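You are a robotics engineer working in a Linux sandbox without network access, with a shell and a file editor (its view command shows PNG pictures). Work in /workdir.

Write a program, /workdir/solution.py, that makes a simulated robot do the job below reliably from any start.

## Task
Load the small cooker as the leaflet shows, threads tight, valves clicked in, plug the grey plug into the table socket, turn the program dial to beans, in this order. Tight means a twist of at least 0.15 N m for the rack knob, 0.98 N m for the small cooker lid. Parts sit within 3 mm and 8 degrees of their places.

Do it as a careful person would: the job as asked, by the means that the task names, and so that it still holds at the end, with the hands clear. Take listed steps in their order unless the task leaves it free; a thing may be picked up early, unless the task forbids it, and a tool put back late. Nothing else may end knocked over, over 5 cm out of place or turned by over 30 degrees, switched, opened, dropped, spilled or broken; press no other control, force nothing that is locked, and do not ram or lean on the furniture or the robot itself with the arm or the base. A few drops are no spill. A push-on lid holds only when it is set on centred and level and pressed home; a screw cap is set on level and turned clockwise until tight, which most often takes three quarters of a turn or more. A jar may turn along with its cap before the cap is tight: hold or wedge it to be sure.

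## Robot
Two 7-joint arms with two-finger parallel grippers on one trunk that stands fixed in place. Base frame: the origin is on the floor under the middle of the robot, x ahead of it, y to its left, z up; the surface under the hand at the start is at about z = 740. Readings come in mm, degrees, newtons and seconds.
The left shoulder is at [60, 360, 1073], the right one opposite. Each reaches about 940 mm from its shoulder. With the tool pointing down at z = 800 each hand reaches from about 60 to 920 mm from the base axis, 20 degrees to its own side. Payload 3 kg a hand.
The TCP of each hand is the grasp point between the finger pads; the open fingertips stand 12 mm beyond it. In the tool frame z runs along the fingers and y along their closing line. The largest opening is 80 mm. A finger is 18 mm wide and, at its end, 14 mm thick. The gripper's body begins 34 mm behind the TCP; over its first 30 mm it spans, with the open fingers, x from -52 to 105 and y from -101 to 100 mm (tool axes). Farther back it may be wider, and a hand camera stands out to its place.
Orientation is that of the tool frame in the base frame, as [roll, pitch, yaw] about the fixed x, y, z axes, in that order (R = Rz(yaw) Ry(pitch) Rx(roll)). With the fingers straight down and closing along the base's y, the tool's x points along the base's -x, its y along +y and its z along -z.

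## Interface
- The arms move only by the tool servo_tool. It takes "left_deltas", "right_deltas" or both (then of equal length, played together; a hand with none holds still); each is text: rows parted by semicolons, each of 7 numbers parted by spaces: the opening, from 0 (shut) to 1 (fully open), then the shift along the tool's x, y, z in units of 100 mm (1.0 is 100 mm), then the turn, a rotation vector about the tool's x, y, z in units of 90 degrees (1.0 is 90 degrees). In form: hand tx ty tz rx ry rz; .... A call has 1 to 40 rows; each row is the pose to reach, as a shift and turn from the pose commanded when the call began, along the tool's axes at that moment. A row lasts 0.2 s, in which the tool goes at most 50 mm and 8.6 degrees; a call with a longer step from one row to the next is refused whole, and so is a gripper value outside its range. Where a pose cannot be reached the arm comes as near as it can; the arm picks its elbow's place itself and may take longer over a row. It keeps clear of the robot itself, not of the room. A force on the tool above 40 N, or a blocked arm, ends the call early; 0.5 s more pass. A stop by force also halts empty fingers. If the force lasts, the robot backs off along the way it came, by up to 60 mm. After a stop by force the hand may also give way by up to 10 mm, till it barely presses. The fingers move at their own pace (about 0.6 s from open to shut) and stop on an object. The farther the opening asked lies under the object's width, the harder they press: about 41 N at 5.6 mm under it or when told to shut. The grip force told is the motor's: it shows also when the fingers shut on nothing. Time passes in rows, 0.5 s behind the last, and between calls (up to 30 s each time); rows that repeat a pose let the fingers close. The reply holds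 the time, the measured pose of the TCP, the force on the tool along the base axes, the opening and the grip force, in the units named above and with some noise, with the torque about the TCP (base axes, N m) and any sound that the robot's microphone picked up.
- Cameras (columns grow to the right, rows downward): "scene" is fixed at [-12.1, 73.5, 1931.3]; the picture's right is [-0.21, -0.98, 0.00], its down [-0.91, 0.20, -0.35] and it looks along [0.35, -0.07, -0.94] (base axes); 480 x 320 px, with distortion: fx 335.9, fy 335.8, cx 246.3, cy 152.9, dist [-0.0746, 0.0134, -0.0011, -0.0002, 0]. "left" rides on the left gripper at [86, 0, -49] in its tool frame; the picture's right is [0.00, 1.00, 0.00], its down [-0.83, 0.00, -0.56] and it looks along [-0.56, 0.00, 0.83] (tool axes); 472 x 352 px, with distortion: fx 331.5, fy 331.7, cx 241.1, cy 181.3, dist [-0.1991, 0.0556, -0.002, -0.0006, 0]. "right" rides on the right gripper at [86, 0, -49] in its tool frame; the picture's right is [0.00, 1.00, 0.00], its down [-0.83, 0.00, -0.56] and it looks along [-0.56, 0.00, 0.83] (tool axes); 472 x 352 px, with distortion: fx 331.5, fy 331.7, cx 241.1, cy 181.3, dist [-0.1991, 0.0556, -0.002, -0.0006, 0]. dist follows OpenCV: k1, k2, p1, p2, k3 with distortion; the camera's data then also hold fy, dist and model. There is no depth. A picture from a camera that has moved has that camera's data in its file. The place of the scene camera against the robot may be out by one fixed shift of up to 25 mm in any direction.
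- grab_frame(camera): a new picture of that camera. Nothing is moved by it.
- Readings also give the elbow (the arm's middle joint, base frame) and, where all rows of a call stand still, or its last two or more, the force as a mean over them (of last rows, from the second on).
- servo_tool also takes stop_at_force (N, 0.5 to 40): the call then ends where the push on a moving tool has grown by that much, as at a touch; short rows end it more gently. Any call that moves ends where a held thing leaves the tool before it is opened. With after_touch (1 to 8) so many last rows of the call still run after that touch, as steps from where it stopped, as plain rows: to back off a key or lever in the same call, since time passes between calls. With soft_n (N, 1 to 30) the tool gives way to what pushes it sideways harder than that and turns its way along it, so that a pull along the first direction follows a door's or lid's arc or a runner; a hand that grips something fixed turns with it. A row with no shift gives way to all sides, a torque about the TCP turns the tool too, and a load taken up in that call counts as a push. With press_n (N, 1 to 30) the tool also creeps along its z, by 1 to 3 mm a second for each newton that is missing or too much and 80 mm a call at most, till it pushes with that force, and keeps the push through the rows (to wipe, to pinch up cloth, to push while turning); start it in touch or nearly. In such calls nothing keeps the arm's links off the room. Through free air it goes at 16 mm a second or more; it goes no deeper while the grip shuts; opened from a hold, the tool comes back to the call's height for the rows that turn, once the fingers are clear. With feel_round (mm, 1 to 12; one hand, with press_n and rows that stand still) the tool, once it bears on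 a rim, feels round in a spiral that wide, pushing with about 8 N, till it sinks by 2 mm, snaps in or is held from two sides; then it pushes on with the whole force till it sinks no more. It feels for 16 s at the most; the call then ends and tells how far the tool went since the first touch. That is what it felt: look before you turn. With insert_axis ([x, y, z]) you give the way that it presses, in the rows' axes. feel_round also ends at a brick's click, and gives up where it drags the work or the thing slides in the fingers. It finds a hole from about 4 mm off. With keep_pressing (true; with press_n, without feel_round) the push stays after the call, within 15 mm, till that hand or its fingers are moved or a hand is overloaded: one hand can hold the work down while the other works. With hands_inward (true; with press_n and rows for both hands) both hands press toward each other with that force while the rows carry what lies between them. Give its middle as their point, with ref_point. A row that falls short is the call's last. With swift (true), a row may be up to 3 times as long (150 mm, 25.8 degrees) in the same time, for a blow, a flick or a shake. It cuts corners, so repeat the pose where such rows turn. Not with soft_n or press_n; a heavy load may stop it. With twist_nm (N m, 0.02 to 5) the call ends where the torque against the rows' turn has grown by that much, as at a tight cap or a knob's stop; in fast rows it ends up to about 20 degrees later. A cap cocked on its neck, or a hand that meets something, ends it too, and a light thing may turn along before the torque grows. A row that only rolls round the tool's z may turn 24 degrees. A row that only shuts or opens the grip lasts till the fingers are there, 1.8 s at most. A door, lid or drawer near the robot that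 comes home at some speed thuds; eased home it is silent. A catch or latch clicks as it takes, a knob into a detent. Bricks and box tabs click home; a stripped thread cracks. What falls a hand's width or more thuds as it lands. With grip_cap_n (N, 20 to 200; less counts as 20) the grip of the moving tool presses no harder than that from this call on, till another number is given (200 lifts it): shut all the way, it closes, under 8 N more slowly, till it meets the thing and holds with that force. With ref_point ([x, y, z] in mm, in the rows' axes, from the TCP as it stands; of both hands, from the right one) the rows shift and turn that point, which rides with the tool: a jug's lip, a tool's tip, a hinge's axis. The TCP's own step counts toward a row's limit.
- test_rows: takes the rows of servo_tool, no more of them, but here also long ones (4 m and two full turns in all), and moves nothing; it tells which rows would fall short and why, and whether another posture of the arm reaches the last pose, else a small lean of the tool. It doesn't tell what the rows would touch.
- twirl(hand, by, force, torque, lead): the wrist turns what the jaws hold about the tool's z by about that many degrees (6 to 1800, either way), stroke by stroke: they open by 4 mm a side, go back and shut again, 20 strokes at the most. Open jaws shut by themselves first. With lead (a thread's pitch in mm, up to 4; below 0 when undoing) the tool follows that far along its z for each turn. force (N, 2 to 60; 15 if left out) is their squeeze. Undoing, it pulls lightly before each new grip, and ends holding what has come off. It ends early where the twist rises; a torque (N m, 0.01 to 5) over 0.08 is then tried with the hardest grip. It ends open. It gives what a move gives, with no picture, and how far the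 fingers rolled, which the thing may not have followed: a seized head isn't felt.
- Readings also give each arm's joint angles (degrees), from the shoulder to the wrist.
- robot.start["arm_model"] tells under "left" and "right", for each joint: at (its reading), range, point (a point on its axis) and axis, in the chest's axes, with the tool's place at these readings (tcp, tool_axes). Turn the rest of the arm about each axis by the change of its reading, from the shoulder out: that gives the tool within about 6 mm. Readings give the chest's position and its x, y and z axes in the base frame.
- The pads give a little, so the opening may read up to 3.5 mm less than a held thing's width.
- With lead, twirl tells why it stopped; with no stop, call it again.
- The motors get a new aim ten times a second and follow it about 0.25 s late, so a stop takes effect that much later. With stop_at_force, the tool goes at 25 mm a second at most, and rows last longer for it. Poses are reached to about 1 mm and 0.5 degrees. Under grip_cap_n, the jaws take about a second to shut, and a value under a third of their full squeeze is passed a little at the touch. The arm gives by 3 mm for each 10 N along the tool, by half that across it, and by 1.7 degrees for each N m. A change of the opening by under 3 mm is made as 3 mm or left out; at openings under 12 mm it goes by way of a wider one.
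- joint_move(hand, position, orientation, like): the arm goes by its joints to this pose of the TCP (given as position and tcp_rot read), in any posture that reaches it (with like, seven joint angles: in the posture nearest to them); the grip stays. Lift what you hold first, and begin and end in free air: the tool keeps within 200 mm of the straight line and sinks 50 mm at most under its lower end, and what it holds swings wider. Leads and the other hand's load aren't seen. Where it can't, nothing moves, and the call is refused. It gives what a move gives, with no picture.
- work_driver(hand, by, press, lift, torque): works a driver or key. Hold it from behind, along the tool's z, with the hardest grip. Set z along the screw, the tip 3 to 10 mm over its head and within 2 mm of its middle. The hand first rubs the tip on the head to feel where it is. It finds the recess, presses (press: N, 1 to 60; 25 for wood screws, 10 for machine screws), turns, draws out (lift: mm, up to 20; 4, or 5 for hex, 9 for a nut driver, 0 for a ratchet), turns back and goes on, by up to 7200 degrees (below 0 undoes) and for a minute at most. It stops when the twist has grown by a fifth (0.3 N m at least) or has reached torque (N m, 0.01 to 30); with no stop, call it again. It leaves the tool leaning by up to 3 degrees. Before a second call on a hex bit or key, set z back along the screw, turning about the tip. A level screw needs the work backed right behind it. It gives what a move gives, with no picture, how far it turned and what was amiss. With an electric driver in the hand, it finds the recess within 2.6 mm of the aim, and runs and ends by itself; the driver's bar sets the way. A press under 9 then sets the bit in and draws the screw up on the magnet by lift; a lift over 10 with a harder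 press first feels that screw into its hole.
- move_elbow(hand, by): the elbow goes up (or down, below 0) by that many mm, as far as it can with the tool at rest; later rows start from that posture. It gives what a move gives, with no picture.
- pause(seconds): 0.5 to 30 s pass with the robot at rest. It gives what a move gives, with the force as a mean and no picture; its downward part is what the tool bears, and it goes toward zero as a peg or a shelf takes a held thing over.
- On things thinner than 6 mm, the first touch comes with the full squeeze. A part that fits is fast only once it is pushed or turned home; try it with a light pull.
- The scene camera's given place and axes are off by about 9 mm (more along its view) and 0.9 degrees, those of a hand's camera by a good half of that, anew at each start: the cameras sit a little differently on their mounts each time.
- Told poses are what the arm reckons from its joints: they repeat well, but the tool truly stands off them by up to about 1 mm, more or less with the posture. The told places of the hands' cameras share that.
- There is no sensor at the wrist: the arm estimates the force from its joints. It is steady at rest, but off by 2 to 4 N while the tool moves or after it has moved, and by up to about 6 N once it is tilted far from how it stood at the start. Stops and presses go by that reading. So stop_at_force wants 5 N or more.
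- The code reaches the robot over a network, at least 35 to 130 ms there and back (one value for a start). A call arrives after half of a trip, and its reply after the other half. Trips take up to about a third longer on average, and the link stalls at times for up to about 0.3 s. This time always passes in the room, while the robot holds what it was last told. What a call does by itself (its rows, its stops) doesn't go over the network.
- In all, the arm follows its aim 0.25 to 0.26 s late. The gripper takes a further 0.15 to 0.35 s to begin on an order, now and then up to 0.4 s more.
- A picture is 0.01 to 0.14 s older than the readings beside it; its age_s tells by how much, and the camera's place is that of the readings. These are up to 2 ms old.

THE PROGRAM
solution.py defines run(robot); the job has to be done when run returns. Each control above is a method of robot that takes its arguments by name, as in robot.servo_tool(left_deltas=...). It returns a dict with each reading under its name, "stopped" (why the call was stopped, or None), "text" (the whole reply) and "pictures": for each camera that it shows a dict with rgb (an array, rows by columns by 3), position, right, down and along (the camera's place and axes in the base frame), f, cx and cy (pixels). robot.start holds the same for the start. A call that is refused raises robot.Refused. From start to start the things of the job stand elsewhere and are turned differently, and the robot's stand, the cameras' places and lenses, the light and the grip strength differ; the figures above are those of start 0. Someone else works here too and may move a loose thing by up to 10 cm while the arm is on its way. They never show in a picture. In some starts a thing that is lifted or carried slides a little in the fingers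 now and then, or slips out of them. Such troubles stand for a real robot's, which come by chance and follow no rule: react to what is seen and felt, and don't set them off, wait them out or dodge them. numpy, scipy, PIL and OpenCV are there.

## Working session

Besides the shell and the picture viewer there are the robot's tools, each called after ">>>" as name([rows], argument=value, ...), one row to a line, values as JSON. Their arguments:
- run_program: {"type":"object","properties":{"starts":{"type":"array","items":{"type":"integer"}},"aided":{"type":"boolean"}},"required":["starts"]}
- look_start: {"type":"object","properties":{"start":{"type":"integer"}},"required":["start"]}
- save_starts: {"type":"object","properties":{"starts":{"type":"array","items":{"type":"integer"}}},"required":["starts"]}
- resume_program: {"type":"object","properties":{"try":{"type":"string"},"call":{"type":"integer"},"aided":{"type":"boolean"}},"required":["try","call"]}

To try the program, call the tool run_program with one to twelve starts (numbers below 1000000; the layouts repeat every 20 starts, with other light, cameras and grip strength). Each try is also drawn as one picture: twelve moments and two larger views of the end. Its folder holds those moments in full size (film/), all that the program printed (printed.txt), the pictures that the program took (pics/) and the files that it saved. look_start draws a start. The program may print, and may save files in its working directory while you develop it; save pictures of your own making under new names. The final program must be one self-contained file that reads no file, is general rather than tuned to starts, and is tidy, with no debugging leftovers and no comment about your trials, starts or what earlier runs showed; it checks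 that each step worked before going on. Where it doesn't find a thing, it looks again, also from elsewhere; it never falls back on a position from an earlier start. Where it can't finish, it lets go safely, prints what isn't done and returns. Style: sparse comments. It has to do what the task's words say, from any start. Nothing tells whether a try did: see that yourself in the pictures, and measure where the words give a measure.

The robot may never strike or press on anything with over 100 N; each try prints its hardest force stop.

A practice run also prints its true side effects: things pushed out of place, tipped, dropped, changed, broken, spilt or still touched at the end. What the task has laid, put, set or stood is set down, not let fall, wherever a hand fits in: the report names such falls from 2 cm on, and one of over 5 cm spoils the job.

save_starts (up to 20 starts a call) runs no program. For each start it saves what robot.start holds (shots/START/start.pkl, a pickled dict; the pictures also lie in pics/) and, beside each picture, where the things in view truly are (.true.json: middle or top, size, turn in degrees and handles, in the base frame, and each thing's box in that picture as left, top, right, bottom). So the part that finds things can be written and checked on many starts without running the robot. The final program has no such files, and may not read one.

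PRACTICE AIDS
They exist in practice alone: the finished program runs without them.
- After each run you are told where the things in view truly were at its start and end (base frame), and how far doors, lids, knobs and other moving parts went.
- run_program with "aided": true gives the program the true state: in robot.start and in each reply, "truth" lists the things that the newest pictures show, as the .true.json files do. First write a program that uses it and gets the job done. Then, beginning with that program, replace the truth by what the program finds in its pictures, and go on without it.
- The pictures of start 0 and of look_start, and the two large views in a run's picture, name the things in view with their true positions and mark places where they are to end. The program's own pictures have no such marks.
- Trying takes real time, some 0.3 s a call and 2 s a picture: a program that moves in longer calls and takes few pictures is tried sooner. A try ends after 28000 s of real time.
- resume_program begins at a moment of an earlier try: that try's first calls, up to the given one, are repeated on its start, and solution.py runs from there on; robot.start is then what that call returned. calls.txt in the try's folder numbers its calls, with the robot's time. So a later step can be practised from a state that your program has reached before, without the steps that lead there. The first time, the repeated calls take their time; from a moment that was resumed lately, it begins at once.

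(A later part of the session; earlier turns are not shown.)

```bash
cd /workdir && cat src/a_geometry.py src/b_arm.py
```

```text
"""Loads the small cooker as its leaflet shows, plugs it in and sets its dial to beans.

Lengths are in mm and angles in degrees. A pose is a 4 x 4 matrix in the base frame. A part's own frame has
its origin in the middle of its foot and z pointing up when the part stands as it does in the cooker.
"""
import itertools

import cv2
import numpy as np
from scipy.optimize import least_squares
from scipy.spatial.transform import Rotation

TABLE = 740.0


class Failed(Exception):
    """A step did not work."""


def vec(*values):
    return np.array(values, float)


def norm(v):
    return np.linalg.norm(v, axis=-1)


def unit(v):
    return v / (norm(v)[..., None] + 1e-12)


def wrap(angle):
    return (angle + 180) % 360 - 180


def bearing(v):
    return np.degrees(np.arctan2(v[..., 1], v[..., 0]))


def shift(x=0.0, y=0.0, z=0.0):
    T = np.eye(4)
    T[:3, 3] = x, y, z
    return T


def turn(x=0.0, y=0.0, z=0.0):
    T = np.eye(4)
    T[:3, :3] = Rotation.from_rotvec([x, y, z], degrees=True).as_matrix()
    return T


def inverse(T):
    return np.linalg.inv(T)


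def place_of(T):
    return T[:3, 3].copy()


def rotvec_of(T):
    return Rotation.from_matrix(T[:3, :3]).as_rotvec(degrees=True)


def lean_of(T):
    return np.degrees(np.arccos(np.clip(T[2, 2], -1, 1)))


def carry(T, points):
    return points @ T[:3, :3].T + T[:3, 3]


def put_at(T, place):
    return shift(*(place - place_of(T))) @ T


def pointing(yaw=0.0, pitch=0.0):
    """Fingers down and the camera on the -x side, the fingers then swung towards +x by pitch, all turned by yaw."""
    return turn(z=yaw) @ turn(y=180 - pitch)


def between(A, B, step, angle, spin=0):
    """Poses after A up to B in even steps; spin adds whole turns about the upright."""
    rotation = Rotation.from_matrix(B[:3, :3] @ A[:3, :3].T)
    q = rotation.as_quat()
    yaw = wrap(2 * np.degrees(np.arctan2(q[2], q[3])))
    swing = rotvec_of(turn(z=-yaw) @ B @ inverse(A))
    yaw += 360 * spin
    way = place_of(B) - place_of(A)
    count = int(max(1, np.ceil(norm(way) / step), np.ceil(np.hypot(yaw, norm(swing)) / angle)))
    return [put_at(turn(z=yaw * f) @ turn(*swing * f) @ A, place_of(A) + way * f)
            for f in np.arange(1, count + 1) / count]


def crossing(start, way, half):
    """The fractions of way, between 0 and 1, at which a stretch enters and leaves the span from -half to half."""
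    way = np.where(np.abs(way) < 1e-9, 1e-9, way)
    a, b = (-half - start) / way, (half - start) / way
    return np.maximum(np.minimum(a, b), 0), np.minimum(np.maximum(a, b), 1)


class Box:
    def __init__(self, x, y, z, frame=np.eye(4)):
        low, high = np.array([x, y, z], float).T
        self.frame, self.half = frame @ shift(*(low + high) / 2), (high - low) / 2
        self.radius = norm(self.half)

    def distance(self, local):
        d = np.abs(local) - self.half
        return norm(np.maximum(d, 0)) + np.minimum(d.max(-1), 0)

    def skin(self, pitch):
        axes = [np.linspace(-h, h, int(np.ceil(2 * h / pitch)) + 1) for h in self.half]
        grid = np.stack(np.meshgrid(*axes), -1).reshape(-1, 3)
        return carry(self.frame, grid[self.distance(grid) > -1e-6])

    def hides(self, start, way):
        """Whether the stretches from start along way, in the solid's own frame, pass through it."""
        first, last = crossing(start, way, np.maximum(self.half - 2.5, .1))
        return first.max(-1) < last.min(-1)


class Tube:
    def __init__(self, outer, z, inner=None, frame=np.eye(4)):
        self.frame, self.outer, self.inner = frame @ shift(z=sum(z) / 2), outer, inner
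        self.half = (z[1] - z[0]) / 2
        self.radius = np.hypot(outer, self.half)

    def distance(self, local):
        r = np.hypot(local[..., 0], local[..., 1])
        across = r - self.outer if self.inner is None else np.maximum(r - self.outer, self.inner - r)
        along = np.abs(local[..., 2]) - self.half
        return np.hypot(np.maximum(across, 0), np.maximum(along, 0)) + np.minimum(np.maximum(across, along), 0)

    def skin(self, pitch):
        a = np.linspace(0, 2 * np.pi, max(8, int(2 * np.pi * self.outer / pitch)), endpoint=False)
        heights = np.linspace(-self.half, self.half, int(np.ceil(2 * self.half / pitch)) + 1)
        return carry(self.frame, np.vstack([np.c_[self.outer * np.cos(a), self.outer * np.sin(a), 0 * a + z]
                                            for z in heights]))

    def hides(self, start, way):
        first, last = crossing(start[:, 2], way[:, 2], self.half - 1.5)
        start, way = start[:, :2], way[:, :2]
        closest = np.clip(-(start * way).sum(1) / ((way * way).sum(1) + 1e-9), first, last)
        least, *ends = (norm(start + way * t[:, None]) for t in (closest, first, last))
        return (first < last) & (least < self.outer - 2.5) & (np.maximum(*ends) > (self.inner or -3) + 2.5)


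def both(half):
    return -half, half


# Places on the cooker (panel towards -x), on the lid (handle along x) and on the socket (face towards -x).
RIM = 185.0
CUP_HOLDER = turn(z=-62) @ shift(133.5, 0, 133) @ turn(z=90)
SPOON_HOLDER = turn(z=118) @ shift(134.5, 0, 130)
DIAL = shift(-120, 0, 87)
FLOAT_SEAT = shift(-41.2, 55.9, 55.3)
STEAM_PIN = shift(35, 56.6, 59.4)
LID_HANDLE = shift(0, -12.2, 81)

SHAPES = {
    'cooker': [Tube(115, (0, RIM), 93), Tube(100, (0, 60)), Box((-121, -100), both(54), (40, 162)),
               Box((110, 139), both(29), (166, 183), turn(z=65)), Box((110, 139), both(29), (166, 183), turn(z=-115)),
               Box((-25, 6), both(29), (-45, 0), SPOON_HOLDER), Box(both(24), (-16, 25), (-28, 0), CUP_HOLDER)],
    'dial': [Tube(19, (0, 23), None, turn(y=-90))],
    'leaflet': [Box((-97, 100), both(230), (145, 159)), Box((-88, 100), both(223), (0, 145)),
                Box((100, 200), both(900), (0, 900)),
                Box((0, 90), both(213), (0, 332), shift(-99, 0, 160) @ turn(y=36))],
    'socket': [Box((0, 50), both(44), (0, 91))],
    'block': [Box(both(18), both(18), (0, 16))],
    'pot': [Tube(93, (0, 140), 90), Tube(100, (137, 140), 90)],
    'rack': [Tube(71, (0, 17)), Tube(6, (0, 100)), Tube(3, (100, 112))],
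    'bean pan': [Tube(82, (0, 42), 79), Tube(82, (0, 26)), Tube(13, (0, 42))],
    'rice pan': [Tube(82, (0, 42), 79), Tube(82, (0, 26)), Tube(13, (0, 42))],
    'knob': [Tube(15, (0, 22))],
    'lid': [Tube(115, (0, 28)), Tube(103, (0, 40)), Tube(88, (0, 47)), Box(both(72), both(11), (-40, 11), LID_HANDLE),
            Tube(11, (-12, 0), None, FLOAT_SEAT), Tube(4, (-15, 0), None, STEAM_PIN)],
    'steam valve': [Tube(13.5, (0, 24))],
    'float valve': [Tube(3.5, (0, 10)), Tube(7, (10, 24))],
    'drip cup': [Box(both(20), both(12), (0, 42))],
    'spoon': [Box(both(2), both(25), (0, 66)), Box(both(7), both(9), (66, 170))],
    'plug': [Box((-27, 0), both(13.5), (0, 24)), Box((0, 21), both(7), (2, 19)), Box((-42, -27), both(6), (6, 18))],
}

HAND = np.vstack([solid.skin(pitch) for solid, pitch in [
    (Box(both(18), both(93), (-40, -34)), 12), (Box(both(22), both(101), (-70, -43)), 14),
    (Box(both(31), both(101), (-100, -80)), 20), (Box(both(30), both(90), (-145, -107)), 22),
    (Box((72, 104), both(14), (-84, -49)), 14), (Box((30, 88), both(15), (-100, -72)), 20),
    (Box((-52, -27), both(15), (-82, -47)), 13), (Tube(46, (-280, -107)), 25)]])
FINGER = np.vstack([Box(both(9), (0, 14), (-8, 12)).skin(7), Box(both(10), (3, 20), (-18, -12)).skin(9),
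                    Box(both(11), (5, 26), (-34, -22)).skin(11)])


def hand_points(gap):
    finger = FINGER + vec(0, gap / 2, 0)
    return np.vstack([HAND, finger, finger * vec(1, -1, 1)])


def part_points(name):
    return np.vstack([solid.skin(max(6, solid.radius / 6)) for solid in SHAPES[name]])


def hidden(solids, points, eye):
    result = np.zeros(len(points), bool)
    for T, solid in solids:
        back = inverse(T @ solid.frame)
        start = carry(back, points)
        result |= solid.hides(start, carry(back, eye) - start)
    return result


class World(dict):
    """The poses of the things found so far, by name."""

    def room(self, points, skip=(), floor=0.0, far=60.0):
        """The least distance, up to far, from each set of points to the things and to the table less floor."""
        least = np.minimum(points[..., 2].min(-1) - TABLE + floor, far)
        low, high = points.min(-2), points.max(-2)
        for name, T in self.items():
            for solid in SHAPES[name] if name not in skip else ():
                frame = T @ solid.frame
                middle = frame[:3, 3]
                near = norm(np.clip(middle, low, high) - middle) - solid.radius < least
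                if near.any():
                    local = (points[near] - middle) @ frame[:3, :3]
                    least[near] = np.minimum(least[near], solid.distance(local).min(-1))
        return least

    def hides(self, points, eye, skip=()):
        """Which of the points cannot be seen from eye for the things in the way."""
        return hidden([(T, solid) for name, T in self.items() if name not in skip for solid in SHAPES[name]], points, eye)

    def room_at(self, poses, points, skip=(), floor=0.0):
        poses = np.array(poses)
        chunks = np.array_split(poses, len(poses) // 200 + 1)
        return np.concatenate([self.room(points @ c[:, :3, :3].transpose(0, 2, 1) + c[:, None, :3, 3], skip, floor)
                               for c in chunks])


class Chain:
    """The kinematics of one arm, for many postures at once."""

    def __init__(self, model, chest, chest_axes):
        axes = np.array(chest_axes, float).T
        self.zero = np.array(model['at'], float)
        self.low, self.high = np.array(model['range'], float).T
        self.points = np.array(model['point']) @ axes.T + chest
        self.axes = unit(np.array(model['axis']) @ axes.T)
        self.cross = np.array([np.cross(np.eye(3), a) for a in self.axes])
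        self.tcp = axes @ model['tcp'] + chest
        self.tool = Rotation.from_matrix(axes @ np.array(model['tool_axes']).T).as_matrix()

    def forward(self, q):
        angles = np.radians(q - self.zero)[..., None, None]
        R, t = np.tile(np.eye(3), (len(q), 1, 1)), np.zeros((len(q), 3))
        points, axes = [], []
        for i, K in enumerate(self.cross):
            points.append(R @ self.points[i] + t)
            axes.append(R @ self.axes[i])
            R = R @ (np.eye(3) + np.sin(angles[:, i]) * K + (1 - np.cos(angles[:, i])) * (K @ K))
            t = points[-1] - R @ self.points[i]
        return R @ self.tcp + t, R @ self.tool, np.stack(points, 1), np.stack(axes, 1)

    def solve(self, goals, q, rounds):
        for _ in range(rounds):
            place, R, points, axes = self.forward(q)
            off = Rotation.from_matrix(goals[..., :3, :3] @ R.transpose(0, 2, 1)).as_rotvec()
            error = np.hstack([goals[..., :3, 3] - place, 300 * off])
            miss = norm(error)
            if miss.max() < 1:
                break
            J = np.concatenate([np.cross(axes, place[:, None] - points), 300 * axes], 2).transpose(0, 2, 1)
            error *= np.minimum(1, 150 / (miss + 1e-9))[:, None]
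            free = np.ones_like(q)
            for _ in range(2):
                Jf = J * free[:, None]
                pull = np.linalg.solve(Jf @ Jf.transpose(0, 2, 1) + 300 * np.eye(6), error[..., None])
                step = np.degrees((Jf * pull).sum(1))
                free *= ~((q <= self.low) & (step < 0) | (q >= self.high) & (step > 0))
            q = np.clip(q + step, self.low, self.high)
        return q, miss

    def seeds(self, goals):
        """A few postures to start from for each goal, elbow up."""
        heading = bearing(goals[:, :3, 3] - self.points[0]) * np.sign(self.axes[0, 2])
        middle = (self.low[6] + self.high[6]) / 2
        kinds = [(0, 0, 0, 110, 0, 70, middle + roll) for roll in (-110, 0, 110)]
        kinds += [(-35 * side, 25, 30 * side, 110, -70 * side * flip, 90, middle + roll)
                  for side in (-1, 1) for flip in (-1, 1) for roll in (-80, 80)]
        kinds += [(55 * side, -20, -75 * side, 150, -50 * side, 50, middle + roll) for side in (-1, 1) for roll in (-80, 80)]
        q = np.tile(np.array(kinds, float), (len(goals), 1, 1))
        q[..., 0] += heading[:, None]
        return q

    def strain(self, q, world):
        """How awkward the postures are: near a joint's end, stretched out, or with a link near a thing."""
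        margin = np.minimum(q - self.low, self.high - q)
        _, _, points, axes = self.forward(q)
        elbow, wrist = points[:, 3], points[:, 5]
        links = [wrist + axes[:, 5] * s for s in (-60, 0, 60)] + [wrist + (elbow - wrist) * f for f in (.3, .6, 1)]
        room = world.room(np.stack(links, 1), far=130) - 70
        return ((20 / (margin + .5)) ** 2).clip(0, 200).sum(1) + (np.maximum(0, 50 - q[:, 3]) / 8) ** 2 \
            + (np.maximum(0, 40 - room) / 10) ** 3 + np.maximum(0, 1200 - elbow[:, 2]) / 100

    def track(self, q, paths, world):
        """The worst strain met when each posture follows its own row of poses."""
        worst = np.zeros(len(q))
        for i in range(paths.shape[-3]):
            q, miss = self.solve(paths[..., i, :, :], q, 7)
            worst = np.maximum(worst, self.strain(q, world) + 1000 * (miss > 3))
        return worst

    def best_postures(self, paths, world):
        """For each row of poses, the best posture to begin it in and the strain of following it."""
        seeds = self.seeds(paths[:, 0])
        paths = np.repeat(paths, seeds.shape[1], 0)
        q, miss = self.solve(paths[:, 0], seeds.reshape(-1, 7), 22)
        strain, found = np.full(len(q), 1e4), miss < 3
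        if found.any():
            strain[found] = self.track(q[found], paths[found], world)
        strain = strain.reshape(seeds.shape[:2])
        return q.reshape(seeds.shape)[np.arange(len(seeds)), strain.argmin(1)], strain.min(1)


def stations(poses, step=130, angle=30):
    return [poses[0]] + [T for A, B in zip(poses, poses[1:]) for T in between(A, B, step, angle)]


def padded(paths):
    longest = max(map(len, paths))
    return np.array([path + path[-1:] * (longest - len(path)) for path in paths])


class Link:
    """The robot and its latest readings."""

    def __init__(self, robot):
        self.robot, self.readings = robot, dict(robot.start)

    def call(self, control, **arguments):
        try:
            reply = getattr(self.robot, control)(**arguments)
        except self.robot.Refused as refusal:
            raise Failed('%s was refused: %s' % (control, refusal))
        self.readings.update(reply)
        return reply


class Arm:
    def __init__(self, link, side, world):
        self.link, self.side, self.world = link, side, world
        start = link.readings
        self.chain = Chain(start['arm_model'][side], vec(*start['chest position']), start['chest axes'])
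        self.opening = self.gap
        self.load, self.in_hand = None, None

    def reading(self, name):
        return np.array(self.link.readings['%s_%s' % (self.side, name)], float)

    @property
    def pose(self):
        T = shift(*self.reading('position'))
        T[:3, :3] = Rotation.from_euler('xyz', self.reading('tcp_rot'), degrees=True).as_matrix()
        return T

    @property
    def gap(self):
        return float(self.reading('finger_gap'))

    @property
    def load_pose(self):
        return self.pose @ self.in_hand

    def rows(self, poses):
        back = inverse(self.pose)
        rows = [[self.opening / 80, *place_of(back @ T) / 100, *rotvec_of(back @ T) / 90] for T in poses]
        return {self.side + '_deltas': ';'.join(' '.join('%.5f' % v for v in row) for row in rows)}

    def play(self, poses, **options):
        for i in range(0, len(poses), 40):
            reply = self.link.call('servo_tool', **self.rows(poses[i:i + 40]), **options)
            if reply['stopped']:
                break
        return reply

    def line(self, goal, step=30, angle=7, **options):
        return self.play(between(self.pose, goal, step, angle) + [goal], **options)

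    def off(self, goal):
        return norm(place_of(goal) - place_of(self.pose)) + 2 * norm(rotvec_of(inverse(self.pose) @ goal))

    def go(self, goal, step=30):
        reply = self.line(goal, step)
        if not reply['stopped'] and self.off(goal) > 2:
            reply = self.line(goal, step)
        if reply['stopped'] or self.off(goal) > 5:
            raise Failed('the %s hand did not get there (%s)' % (self.side, reply['stopped'] or 'out of reach'))

    def touch(self, way, force=7, step=3, **options):
        """Moves by up to way; tells whether it met something."""
        return bool(self.line(shift(*way) @ self.pose, step, stop_at_force=force, **options)['stopped'])

    def jaws(self, opening, **options):
        self.opening = float(np.clip(opening, 0, 80))
        return self.play([self.pose] * 3, **options)

    def points(self):
        points = hand_points(max(self.gap, self.opening))
        return np.vstack([points, carry(self.in_hand, part_points(self.load))]) if self.load else points

    def routes(self, goal):
        """The ways to goal that keep clear of the things, lowest first: up, across and down."""
        start, points = self.pose, self.points()
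        needed = min(25, self.world.room_at([start, goal], points).min() - 2)
        top = max(start[2, 3], goal[2, 3])
        for height, spin in itertools.product([0, *np.arange(top, max(top + 1, 1300), 40)], (0, -1, 1)):
            A, B = (shift(z=max(0, height - T[2, 3])) @ T for T in (start, goal))
            if abs(wrap(bearing(B[:3, 1]) - bearing(A[:3, 1])) + 360 * spin) < 310:
                rows = between(start, A, 45, 8) + [A] + between(A, B, 45, 8, spin) + [B] + between(B, goal, 45, 8)
                if self.world.room_at(stations([start] + rows, 23, 8), points).min() >= needed:
                    yield rows

    def travel(self, goal, then=()):
        """Goes to goal through free air, arriving in a posture from which the poses then can be followed."""
        routes = list(itertools.islice(self.routes(goal), 6))
        if not routes:
            raise Failed('no free way for the %s hand' % self.side)
        onward = stations([goal, *then])
        paths = padded([rows[1::2] + onward for rows in routes])
        strain = self.chain.track(np.tile(self.reading('joint angles'), (len(paths), 1)), paths, self.world)
        choice = np.argmin(strain + [.1 * len(rows) for rows in routes])
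        best = self.chain.best_postures(np.array([onward]), self.world)[1][0]
        if strain[choice] < (1000 if self.load else best + 12):
            reply = self.play(routes[choice] + [goal])
            if reply['stopped']:
                raise Failed('the %s hand was stopped on its way (%s)' % (self.side, reply['stopped']))
            if self.off(goal) < 10:
                return self.go(goal) if self.off(goal) > 2 else None
        self.refold(goal, onward)

    def refold(self, goal, onward):
        """Changes the posture by a joint move, high above the things."""
        A, B = (put_at(T, vec(min(T[0, 3], 520), T[1, 3], max(T[2, 3], 1190))) for T in (self.pose, goal))
        self.play(next(self.routes(A), [self.pose]))
        like = self.chain.best_postures(np.array([stations([B, goal])[:-1] + onward]), self.world)[0][0]
        self.link.call('joint_move', hand=self.side, position=place_of(B).tolist(), like=like.tolist(),
                       orientation=Rotation.from_matrix(B[:3, :3]).as_euler('xyz', degrees=True).tolist())
        self.play(next(self.routes(goal), [self.pose]))
        self.go(goal)

    def feel(self, way, force, width):
        """Feels round for the opening ahead and presses into it; tells whether something clicked."""
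        reply = self.play([self.pose] * 5, press_n=force, feel_round=width, insert_axis=self.in_tool(way))
        return clicked(reply)

    def press(self, way, force, rows=8):
        return clicked(self.play([self.pose] * rows, press_n=force, insert_axis=self.in_tool(way)))

    def in_tool(self, way):
        return (self.pose[:3, :3].T @ way).tolist()

    def short_of(self, goal, way):
        return (place_of(goal) - place_of(self.pose)) @ way


def clicked(reply):
    heard = [line for line in reply['text'].split('\n') if line.startswith('heard')]
    return any(word in line for line in heard for word in ('snap', 'click'))
```

```bash
cd /workdir && cat src/c_models.py src/c_picture.py
```

```text
COLOURS = ('any', 'red', 'blue', 'yellow', 'wood', 'white', 'grey', 'dark', 'plain')


class Model:
    """What a thing looks like: points on its edges, each between two faces, and points on its coloured faces."""

    def __init__(self, *pieces):
        self.points, self.tangents, self.left, self.right, self.sharp, self.spots, self.normals, self.colours = \
            (np.concatenate(column) for column in zip(*pieces))
        self.middle = (self.points.min(0) + self.points.max(0)) / 2
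        self.size = norm(self.points - self.middle).max()

    def seen_from(self, eye):
        """Which edge points lie on the outline or on a plain crease, and which spots face the eye."""
        view = unit(eye - self.points)
        a, b = (view * self.left).sum(1), (view * self.right).sum(1)
        return (a * b < 0) | self.sharp & (np.minimum(a, b) > .15), (unit(eye - self.spots) * self.normals).sum(1) > .3


def loft(loops, colour='any', pitch=3.0, frame=np.eye(4), sharp=55, caps=(0, 1)):
    """The skin over closed loops that run anticlockwise, from the bottom up. An end without a cap has no edge."""
    loops = list(carry(frame, np.array(loops, float)))
    middles = [np.tile(loop.mean(0), (len(loop), 1)) for loop in (loops[0], loops[-1])]
    a = np.array(middles[:1] * caps[0] + loops + middles[1:] * caps[1])
    b = np.roll(a, -1, 1)
    normals = unit(np.cross(b[1:] - a[:-1], a[1:] - b[:-1]))
    start, end, left, right = (np.vstack([p.reshape(-1, 3), q.reshape(-1, 3)]) for p, q in [
        (a[1:-1], a[:-1]), (b[1:-1], a[1:]), (normals[:-1], np.roll(normals, 1, 1)), (normals[1:], normals)])
    bend = (left * right).sum(1)
    counts = np.floor(norm(end - start) / pitch + np.arange(len(start)) * .618 % 1).astype(int) * (bend < .9999)
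    i = np.repeat(np.arange(len(start)), counts)
    along = (np.concatenate([np.arange(n) for n in counts]) + .5) / counts[i]
    points = start[i] + (end - start)[i] * along[:, None]

    area = np.cumsum(norm(np.cross(b[1:] - a[:-1], a[1:] - b[:-1])).ravel() / 2)
    k = np.arange(.5, area[-1] / (2.5 * pitch) ** 2 * (colour != 'any'))
    j = np.searchsorted(area, k * (2.5 * pitch) ** 2)
    u, v = (.15 + .7 * (k * f % 1)[:, None] for f in (.755, .57))
    low, high = (p.reshape(-1, 3)[j] * (1 - u) + q.reshape(-1, 3)[j] * u for p, q in [(a[:-1], b[:-1]), (a[1:], b[1:])])
    return (points, unit(end - start)[i], left[i], right[i], bend[i] < np.cos(np.radians(sharp)),
            low * (1 - v) + high * v, normals.reshape(-1, 3)[j], np.full(len(j), COLOURS.index(colour)))


def lathe(profile, *style, **options):
    a = np.linspace(0, 2 * np.pi, int(24 + max(r for r, _ in profile) / 2), endpoint=False)
    return loft([np.c_[r * np.cos(a), r * np.sin(a), z + 0 * a] for r, z in profile], *style, **options)


def prism(outline, heights, *style, **options):
    return loft([[(x, y, z) for x, y in outline] for z in heights], *style, **options)


def oblong(x, y, z, radius=0.0):
    """A level loop round a rectangle, with its corners rounded."""
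    corners = [(x[1] - radius, y[1] - radius), (x[0] + radius, y[1] - radius),
               (x[0] + radius, y[0] + radius), (x[1] - radius, y[0] + radius)]
    return [(cx + radius * np.cos(a), cy + radius * np.sin(a), z) for i, (cx, cy) in enumerate(corners)
            for a in np.radians(90 * i + np.linspace(0, 90, 4 if radius else 1))]


def brick(x, y, z, *style, radius=0.0, **options):
    """A box with all its edges rounded."""
    steps = [(1 - np.sin(a), 1 - np.cos(a)) for a in np.radians([0, 45, 90])] if radius else [(0, 0)]
    levels = [(radius * d, z[0] + radius * h) for d, h in steps] + [(radius * d, z[1] - radius * h) for d, h in steps[::-1]]
    return loft([oblong((x[0] + d, x[1] - d), (y[0] + d, y[1] - d), h, radius and radius - d + .01) for d, h in levels],
                *style, **options)


def patch(x, y, *style, **options):
    return loft([oblong(x, y, -.1), oblong(x, y, 0)], *style, **options)


def disc(radius, *style, **options):
    return lathe([(radius, -.1), (radius, 0)], *style, **options)


FACING = turn(y=-90) @ turn(z=-90)


def pan_model(colour, fill, p):
    return Model(lathe([(p[0], 5), (p[1], 42), (p[2], 42), (p[2] - 1, 30)], colour, 5, caps=(0, 0)),
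                 lathe([(p[3], 28), (p[3], 41), (p[3] - 1, 42), (p[4], 42), (p[4], 41)], colour, 2.5, caps=(0, 0), sharp=40),
                 lathe([(70, 26), (25, 26)], fill, 8, caps=(0, 0)))


def cap_model(colour, p):
    r, h, a, b = p
    return Model(lathe([(r - b, 0), (r, b), (r, h - a), (r - a * .3, h - a * .3), (r - a, h)], colour, 2, caps=(1, 1)))


def holder(frame, x, y, wall, depth):
    inner = [(low + wall, high - wall) for low, high in (x, y)]
    return loft([oblong(x, y, -depth), oblong(x, y, 0), oblong(*inner, 0), oblong(*inner, -1)], 'dark', 3, frame, caps=(1, 0))


DIMS = {'bean pan': [80, 82, 79, 13, 6.6], 'knob': [15, 22, 2.5, 1], 'steam valve': [13.5, 24, 3, 1],
        'pot': [92, 100, 140, 91, 138], 'rack': [70, 61.8, 16, 6, 100, 3.0, 112, 3.5, 13],
        'lid': [113, 114.5, 25, 11, 4, 3.5, 11, 0, 0, 0, 0, 0, 0, 0, 0], 'float valve': [3.5, 10, 7, 24], 'drip cup': [20, 12, 42, 19.5, 11.5, 2, 2.5],
        'spoon': [2, 13, 21, 25, 54, 74, 9, 7, 168], 'plug': [27, 13.5, 24, 2.5, 6.3, 15.7, 4, 17, 20, 3.2],
        'socket': [42, 5, 89, 25, 47, 6.3, 50.6, 38.7, 1.1, 3.5, 2.7], 'block': [18, 16, 4.3],
        'cooker': [114.3, 97.3, 185, 138, 25, 180, 167, 120, 51, 40, 155, 5.5, 28, 45, 23, 15, 22, 0, 0, 0, 0, 0, 0],
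        'dial': [18, 6, 22, 3, 17, 2], 'leaflet': [213, 332, -99, 160, 36]}


def build(name, p):
    if name == 'bean pan':
        return pan_model('blue', 'dark', p)
    if name == 'rice pan':
        return pan_model('yellow', 'white', p)
    if name == 'knob':
        return cap_model('red', p)
    if name == 'steam valve':
        return cap_model('grey', p)
    if name == 'pot':
        return Model(lathe([(p[1] - 1, p[4]), (p[1], p[4] + .5), (p[1], p[2]), (p[3], p[2]), (p[3], p[2] - 5)], 'plain', 6, caps=(0, 0)),
                     lathe([(p[0], 15), (p[0], 125)], 'any', 8, caps=(0, 0)))
    if name == 'rack':
        return Model(lathe([(p[0] - 1, p[8]), (p[0], p[8]), (p[0], p[2]), (p[1], p[2]), (p[1], p[8]), (p[1] + 1, p[8])], 'plain', 5, caps=(0, 0)),
                     *[brick((14, 58), both(p[7]), (p[8], p[2]), 'plain', 4, frame=turn(z=a)) for a in (0, 120, 240)],
                     lathe([(p[3], 25), (p[3], p[4]), (p[5], p[4])], 'any', 3, caps=(0, 0)),
                     lathe([(p[5], p[4] + 2), (p[5], p[6])], 'any', 1.5))
    if name == 'lid':
        return Model(lathe([(p[0] - 3, 0), (p[0], 0), (p[1], p[2]), (p[1] - 4, p[2] + 7), (100, 40), (60, 46)], 'dark', 6),
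                     lathe([(p[3], -10), (p[3], 0), (p[4], 0), (p[4], -1)], 'plain', 1.2, FLOAT_SEAT @ shift(*p[7:10]), caps=(0, 0)),
                     lathe([(p[5], -11), (p[5], 0)], 'any', 1.2, STEAM_PIN @ shift(*p[10:13])),
                     lathe([(p[6], -38), (p[6], 38)], 'any', 5, LID_HANDLE @ shift(0, *p[13:15]) @ turn(y=90), caps=(0, 0)))
    if name == 'float valve':
        return Model(lathe([(p[0] - .7, 0), (p[0], .7), (p[0], p[1] - 1)], 'plain', 1.2, caps=(1, 0)),
                     lathe([(p[2], p[1]), (p[2], p[3] - .7), (p[2] - .7, p[3])], 'red', 1.5, caps=(1, 1)))
    if name == 'drip cup':
        return Model(loft([oblong(both(p[3]), both(p[4]), 0, p[6]), oblong(both(p[0]), both(p[1]), p[2], p[6]),
                           oblong(both(p[0] - p[5]), both(p[1] - p[5]), p[2], 1), oblong(both(p[0] - p[5]), both(p[1] - p[5]), p[2] - 2, 1)],
                          'white', 2.5, caps=(1, 0)))
    if name == 'spoon':
        return Model(loft([oblong(both(x), both(y), z, 1.5) for x, y, z in [
            (p[0], p[1], 0), (p[0], p[2], 3.5), (p[0], p[3], 11), (p[0], p[3], p[4]), (p[7], p[6], p[5]), (p[7], p[6], p[8])]],
            'white', 3, caps=(1, 1)))
    if name == 'plug':
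        return Model(brick((-p[0], 0), both(p[1]), (0, p[2]), 'grey', 2, radius=p[3], caps=(1, 1)),
                     *[brick((2, p[7]), (y - .75, y + .75), (p[5] - p[9], p[5] + p[9]), 'any', 2.5, caps=(1, 1)) for y in both(p[4])],
                     lathe([(2.3, 2), (2.3, p[8])], 'any', 2, shift(z=p[6]) @ turn(y=90)),
                     lathe([(6, 28), (4.5, 39)], 'grey', 2, shift(z=12) @ turn(y=-90), caps=(0, 0)))
    if name == 'socket':
        return Model(patch(both(p[0]), (p[1], p[2]), 'white', 4, FACING), disc(p[3], 'any', 4, FACING @ shift(0, p[4])),
                     *[patch((x - p[8], x + p[8]), (p[6] - p[9], p[6] + p[9]), 'any', 1, FACING) for x in both(p[5])],
                     disc(p[10], 'any', 1, FACING @ shift(0, p[7])))
    if name == 'block':
        return Model(brick(both(p[0]), both(p[0]), (0, p[1]), 'wood', 2.5, caps=(1, 1)), disc(p[2], 'any', 2, shift(z=p[1])))
    if name == 'cooker':
        return Model(lathe([(p[0], 160), (p[0], p[2]), (p[1], p[2]), (p[1] - 3, p[2] - 8)], 'dark', 6, caps=(0, 0)),
                     *[brick((116, p[3]), both(p[4]), (p[6], p[5]), 'dark', 4, frame=turn(z=a), radius=2, caps=(1, 1)) for a in (65, -115)],
                     patch(both(p[8]), (p[9], p[10]), 'white', 5, shift(-p[7]) @ FACING),
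                     holder(SPOON_HOLDER @ shift(*p[17:20]), both(p[11]), both(p[12]), 2, p[13]),
                     holder(CUP_HOLDER @ shift(*p[20:23]), both(p[14]), both(p[15]), 2, p[16]))
    if name == 'dial':
        return Model(brick(both(p[1]), both(p[0]), (8, p[2]), 'dark', 2, frame=FACING, radius=1.5),
                     patch(both(p[5]), (p[3], p[4]), 'white', .8, FACING @ shift(z=p[2] + .2)))
    if name == 'leaflet':
        return Model(patch(both(p[0]), (0, p[1]), 'plain', 10, shift(p[2], 0, p[3]) @ turn(y=p[4]) @ FACING))


DIMS['rice pan'] = DIMS['bean pan']
MODELS = {name: build(name, p) for name, p in DIMS.items()}


def ramp(values, zero, one):
    return np.clip((values - zero) / (one - zero), 0, 1)


def nudge(x):
    return shift(*x[:3]) @ turn(*x[3:])


class Camera:
    """A hand's camera and how far it sits from where it is told to be."""

    def __init__(self):
        self.error = np.zeros(6)


class Picture:
    def __init__(self, shot, camera, tool, gap):
        self.camera, self.tool, self.gap = camera, tool, gap
        self.told = shift(*shot['position'])
        self.told[:3, :3] = Rotation.from_matrix(np.array([shot['right'], shot['down'], shot['along']]).T).as_matrix()
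        self.focus, self.centre = vec(shot['f'], shot.get('fy', shot['f'])), vec(shot['cx'], shot['cy'])
        self.distortion = shot.get('dist', np.zeros(5))
        self.rgb = shot['rgb'].astype(np.float32)
        self.image = cv2.GaussianBlur(np.sqrt(self.rgb * 255), (0, 0), .6)
        self.size = vec(*self.rgb.shape[1::-1])
        self.grains = {}
        self.paints = self.classify()
        self.fingers = [(tool @ turn(z=a) @ shift(y=gap / 2), box) for a in (0, 180)
                        for box in (Box(both(14), (-4, 19), (-10, 17)), Box(both(16), (-2, 32), (-40, -4)))]

    def classify(self):
        """How well each pixel suits each of COLOURS and, last, the table's green."""
        smooth = cv2.GaussianBlur(self.rgb, (0, 0), .7)
        r, g, b = np.log(smooth + 12).transpose(2, 0, 1)
        light = smooth.mean(2)
        green = ramp(np.minimum(g - r, 2 * (g - b)), .05, .13)
        plain = (1 - green) * ramp(np.abs(r - b), .4, .25)
        warm = ramp(g - b, .12, .22) * ramp(r - g, .08, .16) * ramp(r - g, .7, .55)
        return np.dstack([0 * r, ramp(r - g, .25, .45) * ramp(g - b, .45, .3), ramp(b - r, .25, .45) * ramp(b - g, .05, .2),
                          ramp(g - b, .25, .45) * ramp(r - g, .35, .25), warm, plain * ramp(light, 60, 110),
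                          plain * ramp(light, 15, 30) * ramp(light, 240, 215), plain * ramp(light, 170, 120), plain, green])

    def grain(self, blur):
        """The direction of the edges round each pixel, as a doubled angle whose length tells how plain they are."""
        blur = round(max(blur, .7) * 2) / 2
        if blur not in self.grains:
            gx, gy = (cv2.Sobel(self.image, -1, dx, 1 - dx) / 8 for dx in (1, 0))
            xx, yy, xy = ((a * b).sum(2) for a, b in [(gx, gx), (gy, gy), (gx, gy)])
            tensor = np.dstack([xx - yy, 2 * xy, xx + yy]) / np.sqrt(1 + (xx + yy) / 100)[..., None]
            tensor = cv2.GaussianBlur(tensor, (0, 0), blur)
            self.grains[blur] = tensor[..., :2] / (tensor[..., 2:] + 12 / max(1, blur))
        return self.grains[blur]

    @property
    def pose(self):
        return self.told @ nudge(self.camera.error)

    @property
    def eye(self):
        return place_of(self.pose)

    def project(self, points):
        """The pixels of the points, and which of them lie in the picture."""
        local = carry(inverse(self.pose), points)
        depth = np.maximum(local[..., 2], 1)
        x, y = local[..., 0] / depth, local[..., 1] / depth
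        k1, k2, p1, p2, k3 = self.distortion
        square = x * x + y * y
        r = np.minimum(square, 1.4)
        scale = 1 + r * (k1 + r * (k2 + r * k3)) + 2 * (p1 * y + p2 * x)
        pixels = np.stack([x * scale + p2 * r, y * scale + p1 * r], -1) * self.focus + self.centre
        return pixels, (depth > 10) & (square < 1.4) & ((pixels > 2) & (pixels < self.size - 3)).all(-1)

    def read(self, layers, pixels):
        columns, rows = np.clip(np.rint(pixels), 0, self.size - 1).astype(int).T
        return layers[rows.T, columns.T]

    def shows(self, points, world):
        eye = self.eye
        return self.project(points)[1] & ~hidden(self.fingers, points, eye) & ~world.hides(points, eye)

    def features(self, name, T, world):
        """The indices of the model's edge points and spots that can be seen when the thing stands at T."""
        model = MODELS[name]
        edges, spots = map(np.flatnonzero, model.seen_from(carry(inverse(T), self.eye)))
        shown = self.shows(carry(T, np.vstack([model.points[edges], model.spots[spots]])), World(world, **{name: T}))
        return edges[shown[:len(edges)]], spots[shown[len(edges):]], shown[:len(edges)].mean()

    def across(self, points, tangents):
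        pixels, inside = self.project(points)
        along = unit(self.project(points + tangents * .1)[0] - pixels)
        return pixels, along[..., ::-1] * vec(1, -1), inside

    def rate(self, name, edges, spots, poses, blur):
        """How well the edges and the colours of the picture agree with the thing at each of the poses."""
        model, R, t = MODELS[name], poses[:, :3, :3].transpose(0, 2, 1), poses[:, None, :3, 3]
        pixels, n, inside = self.across(model.points[edges] @ R + t, model.tangents[edges] @ R)
        grain = self.read(self.grain(blur), pixels)
        match = grain[..., 0] * (n[..., 0] ** 2 - n[..., 1] ** 2) + grain[..., 1] * 2 * n[..., 0] * n[..., 1]
        pixels, shown = self.project(model.spots[spots] @ R + t)
        paint = self.read(self.paints, pixels)[:, np.arange(len(spots)), model.colours[spots]]
        return (match * inside).sum(1) / (inside.sum(1) + 3), ((paint * shown).sum(1) + .25) / (shown.sum(1) + .5)

    def find_edges(self, points, tangents, reach):
        """The edge nearest to each point within reach pixels: its pixel, its normal and a weight."""
        pixels, n, _ = self.across(points, tangents)
        steps = np.arange(-reach - 1, reach + 1.01, .5)
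        spread = pixels[:, None] + steps[:, None] * n[:, None]
        side = (n[:, ::-1] * vec(1, -1))[:, None]
        left, middle, right = (cv2.remap(self.image, (spread + k * side).astype(np.float32), None, cv2.INTER_CUBIC,
                                         borderMode=cv2.BORDER_REPLICATE) for k in (-1, 0, 1))
        profile = (left + middle + right) / 3
        slope = norm(profile[:, 2:] - profile[:, :-2])
        before, here, after = slope[:, :-2], slope[:, 1:-1], slope[:, 2:]
        merit = np.sqrt(here) * np.exp(-.5 * (steps[2:-2] / reach) ** 2) * ((here >= after) & (here > before))
        i = np.arange(len(points)), merit.argmax(1)
        offset = steps[2:-2][i[1]] + .25 * (before - after)[i] / np.minimum((before + after - 2 * here)[i], -1e-6)
        return pixels + offset[:, None] * n, n, (merit[i] > 0) * ramp(here[i], 2.5, 12)


class Unknown:
    """A pose to be fitted, free to shift and turn in the given frame by about the given amounts."""

    def __init__(self, name, pose, freedom, frame=None):
        self.name, self.first, self.freedom = name, pose, vec(*freedom)
        self.frame = shift(*place_of(pose)) if frame is None else frame
        self.change = np.zeros(6)

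    @property
    def pose(self):
        return self.frame @ nudge(self.change) @ inverse(self.frame) @ self.first


def leverage(frame, points, pulls):
    R = frame[:3, :3]
    return np.hstack([pulls @ R, np.radians(np.cross(points - frame[:3, 3], pulls) @ R)])


def adjust(sightings, world, reaches, cameras=()):
    """Fits the unknowns of the (picture, unknown) pairs, and the errors of the cameras, to the pictures' edges."""
    unknowns = list({id(unknown): unknown for _, unknown in sightings}.values())
    owners = unknowns + list(cameras)
    scale = np.concatenate([u.freedom for u in unknowns] + [vec(5, 5, 7, .5, .5, .5) for _ in cameras])
    values = [u.change for u in unknowns] + [camera.error for camera in cameras]
    for reach in reaches:
        found = []
        for picture, unknown in sightings:
            model, T = MODELS[unknown.name], unknown.pose
            edges = picture.features(unknown.name, T, world)[0]
            if len(edges) > 5:
                found.append((picture, unknown, model.points[edges], *picture.find_edges(
                    carry(T, model.points[edges]), model.tangents[edges] @ T[:3, :3].T, reach)))
        for _ in range(3):
            normal, side = np.eye(len(scale)), -np.concatenate(values) / np.where(scale, scale, 1)
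            for picture, unknown, local, targets, n, weights in found:
                points = carry(unknown.pose, local)
                pixels = picture.project(points + np.eye(4, 3, -1)[:, None] * .1)[0]
                pulls = ((pixels[1:] - pixels[0]) * n).sum(-1).T * 10
                miss = ((targets - pixels[0]) * n).sum(1)
                J = np.zeros((len(points), len(owners), 6))
                J[:, owners.index(unknown)] = leverage(unknown.frame, points, pulls)
                if picture.camera in cameras:
                    J[:, owners.index(picture.camera)] = -leverage(picture.pose, points, pulls)
                J = J.reshape(len(points), -1) * scale
                weights = weights * min(2, 100 / len(points)) / (1 + (miss / max(.4, reach / 4)) ** 2)
                normal += J.T @ (J * weights[:, None])
                side += J.T @ (miss * weights)
            for value, step in zip(values, (np.linalg.solve(normal, side) * scale).reshape(-1, 6)):
                value += step
```

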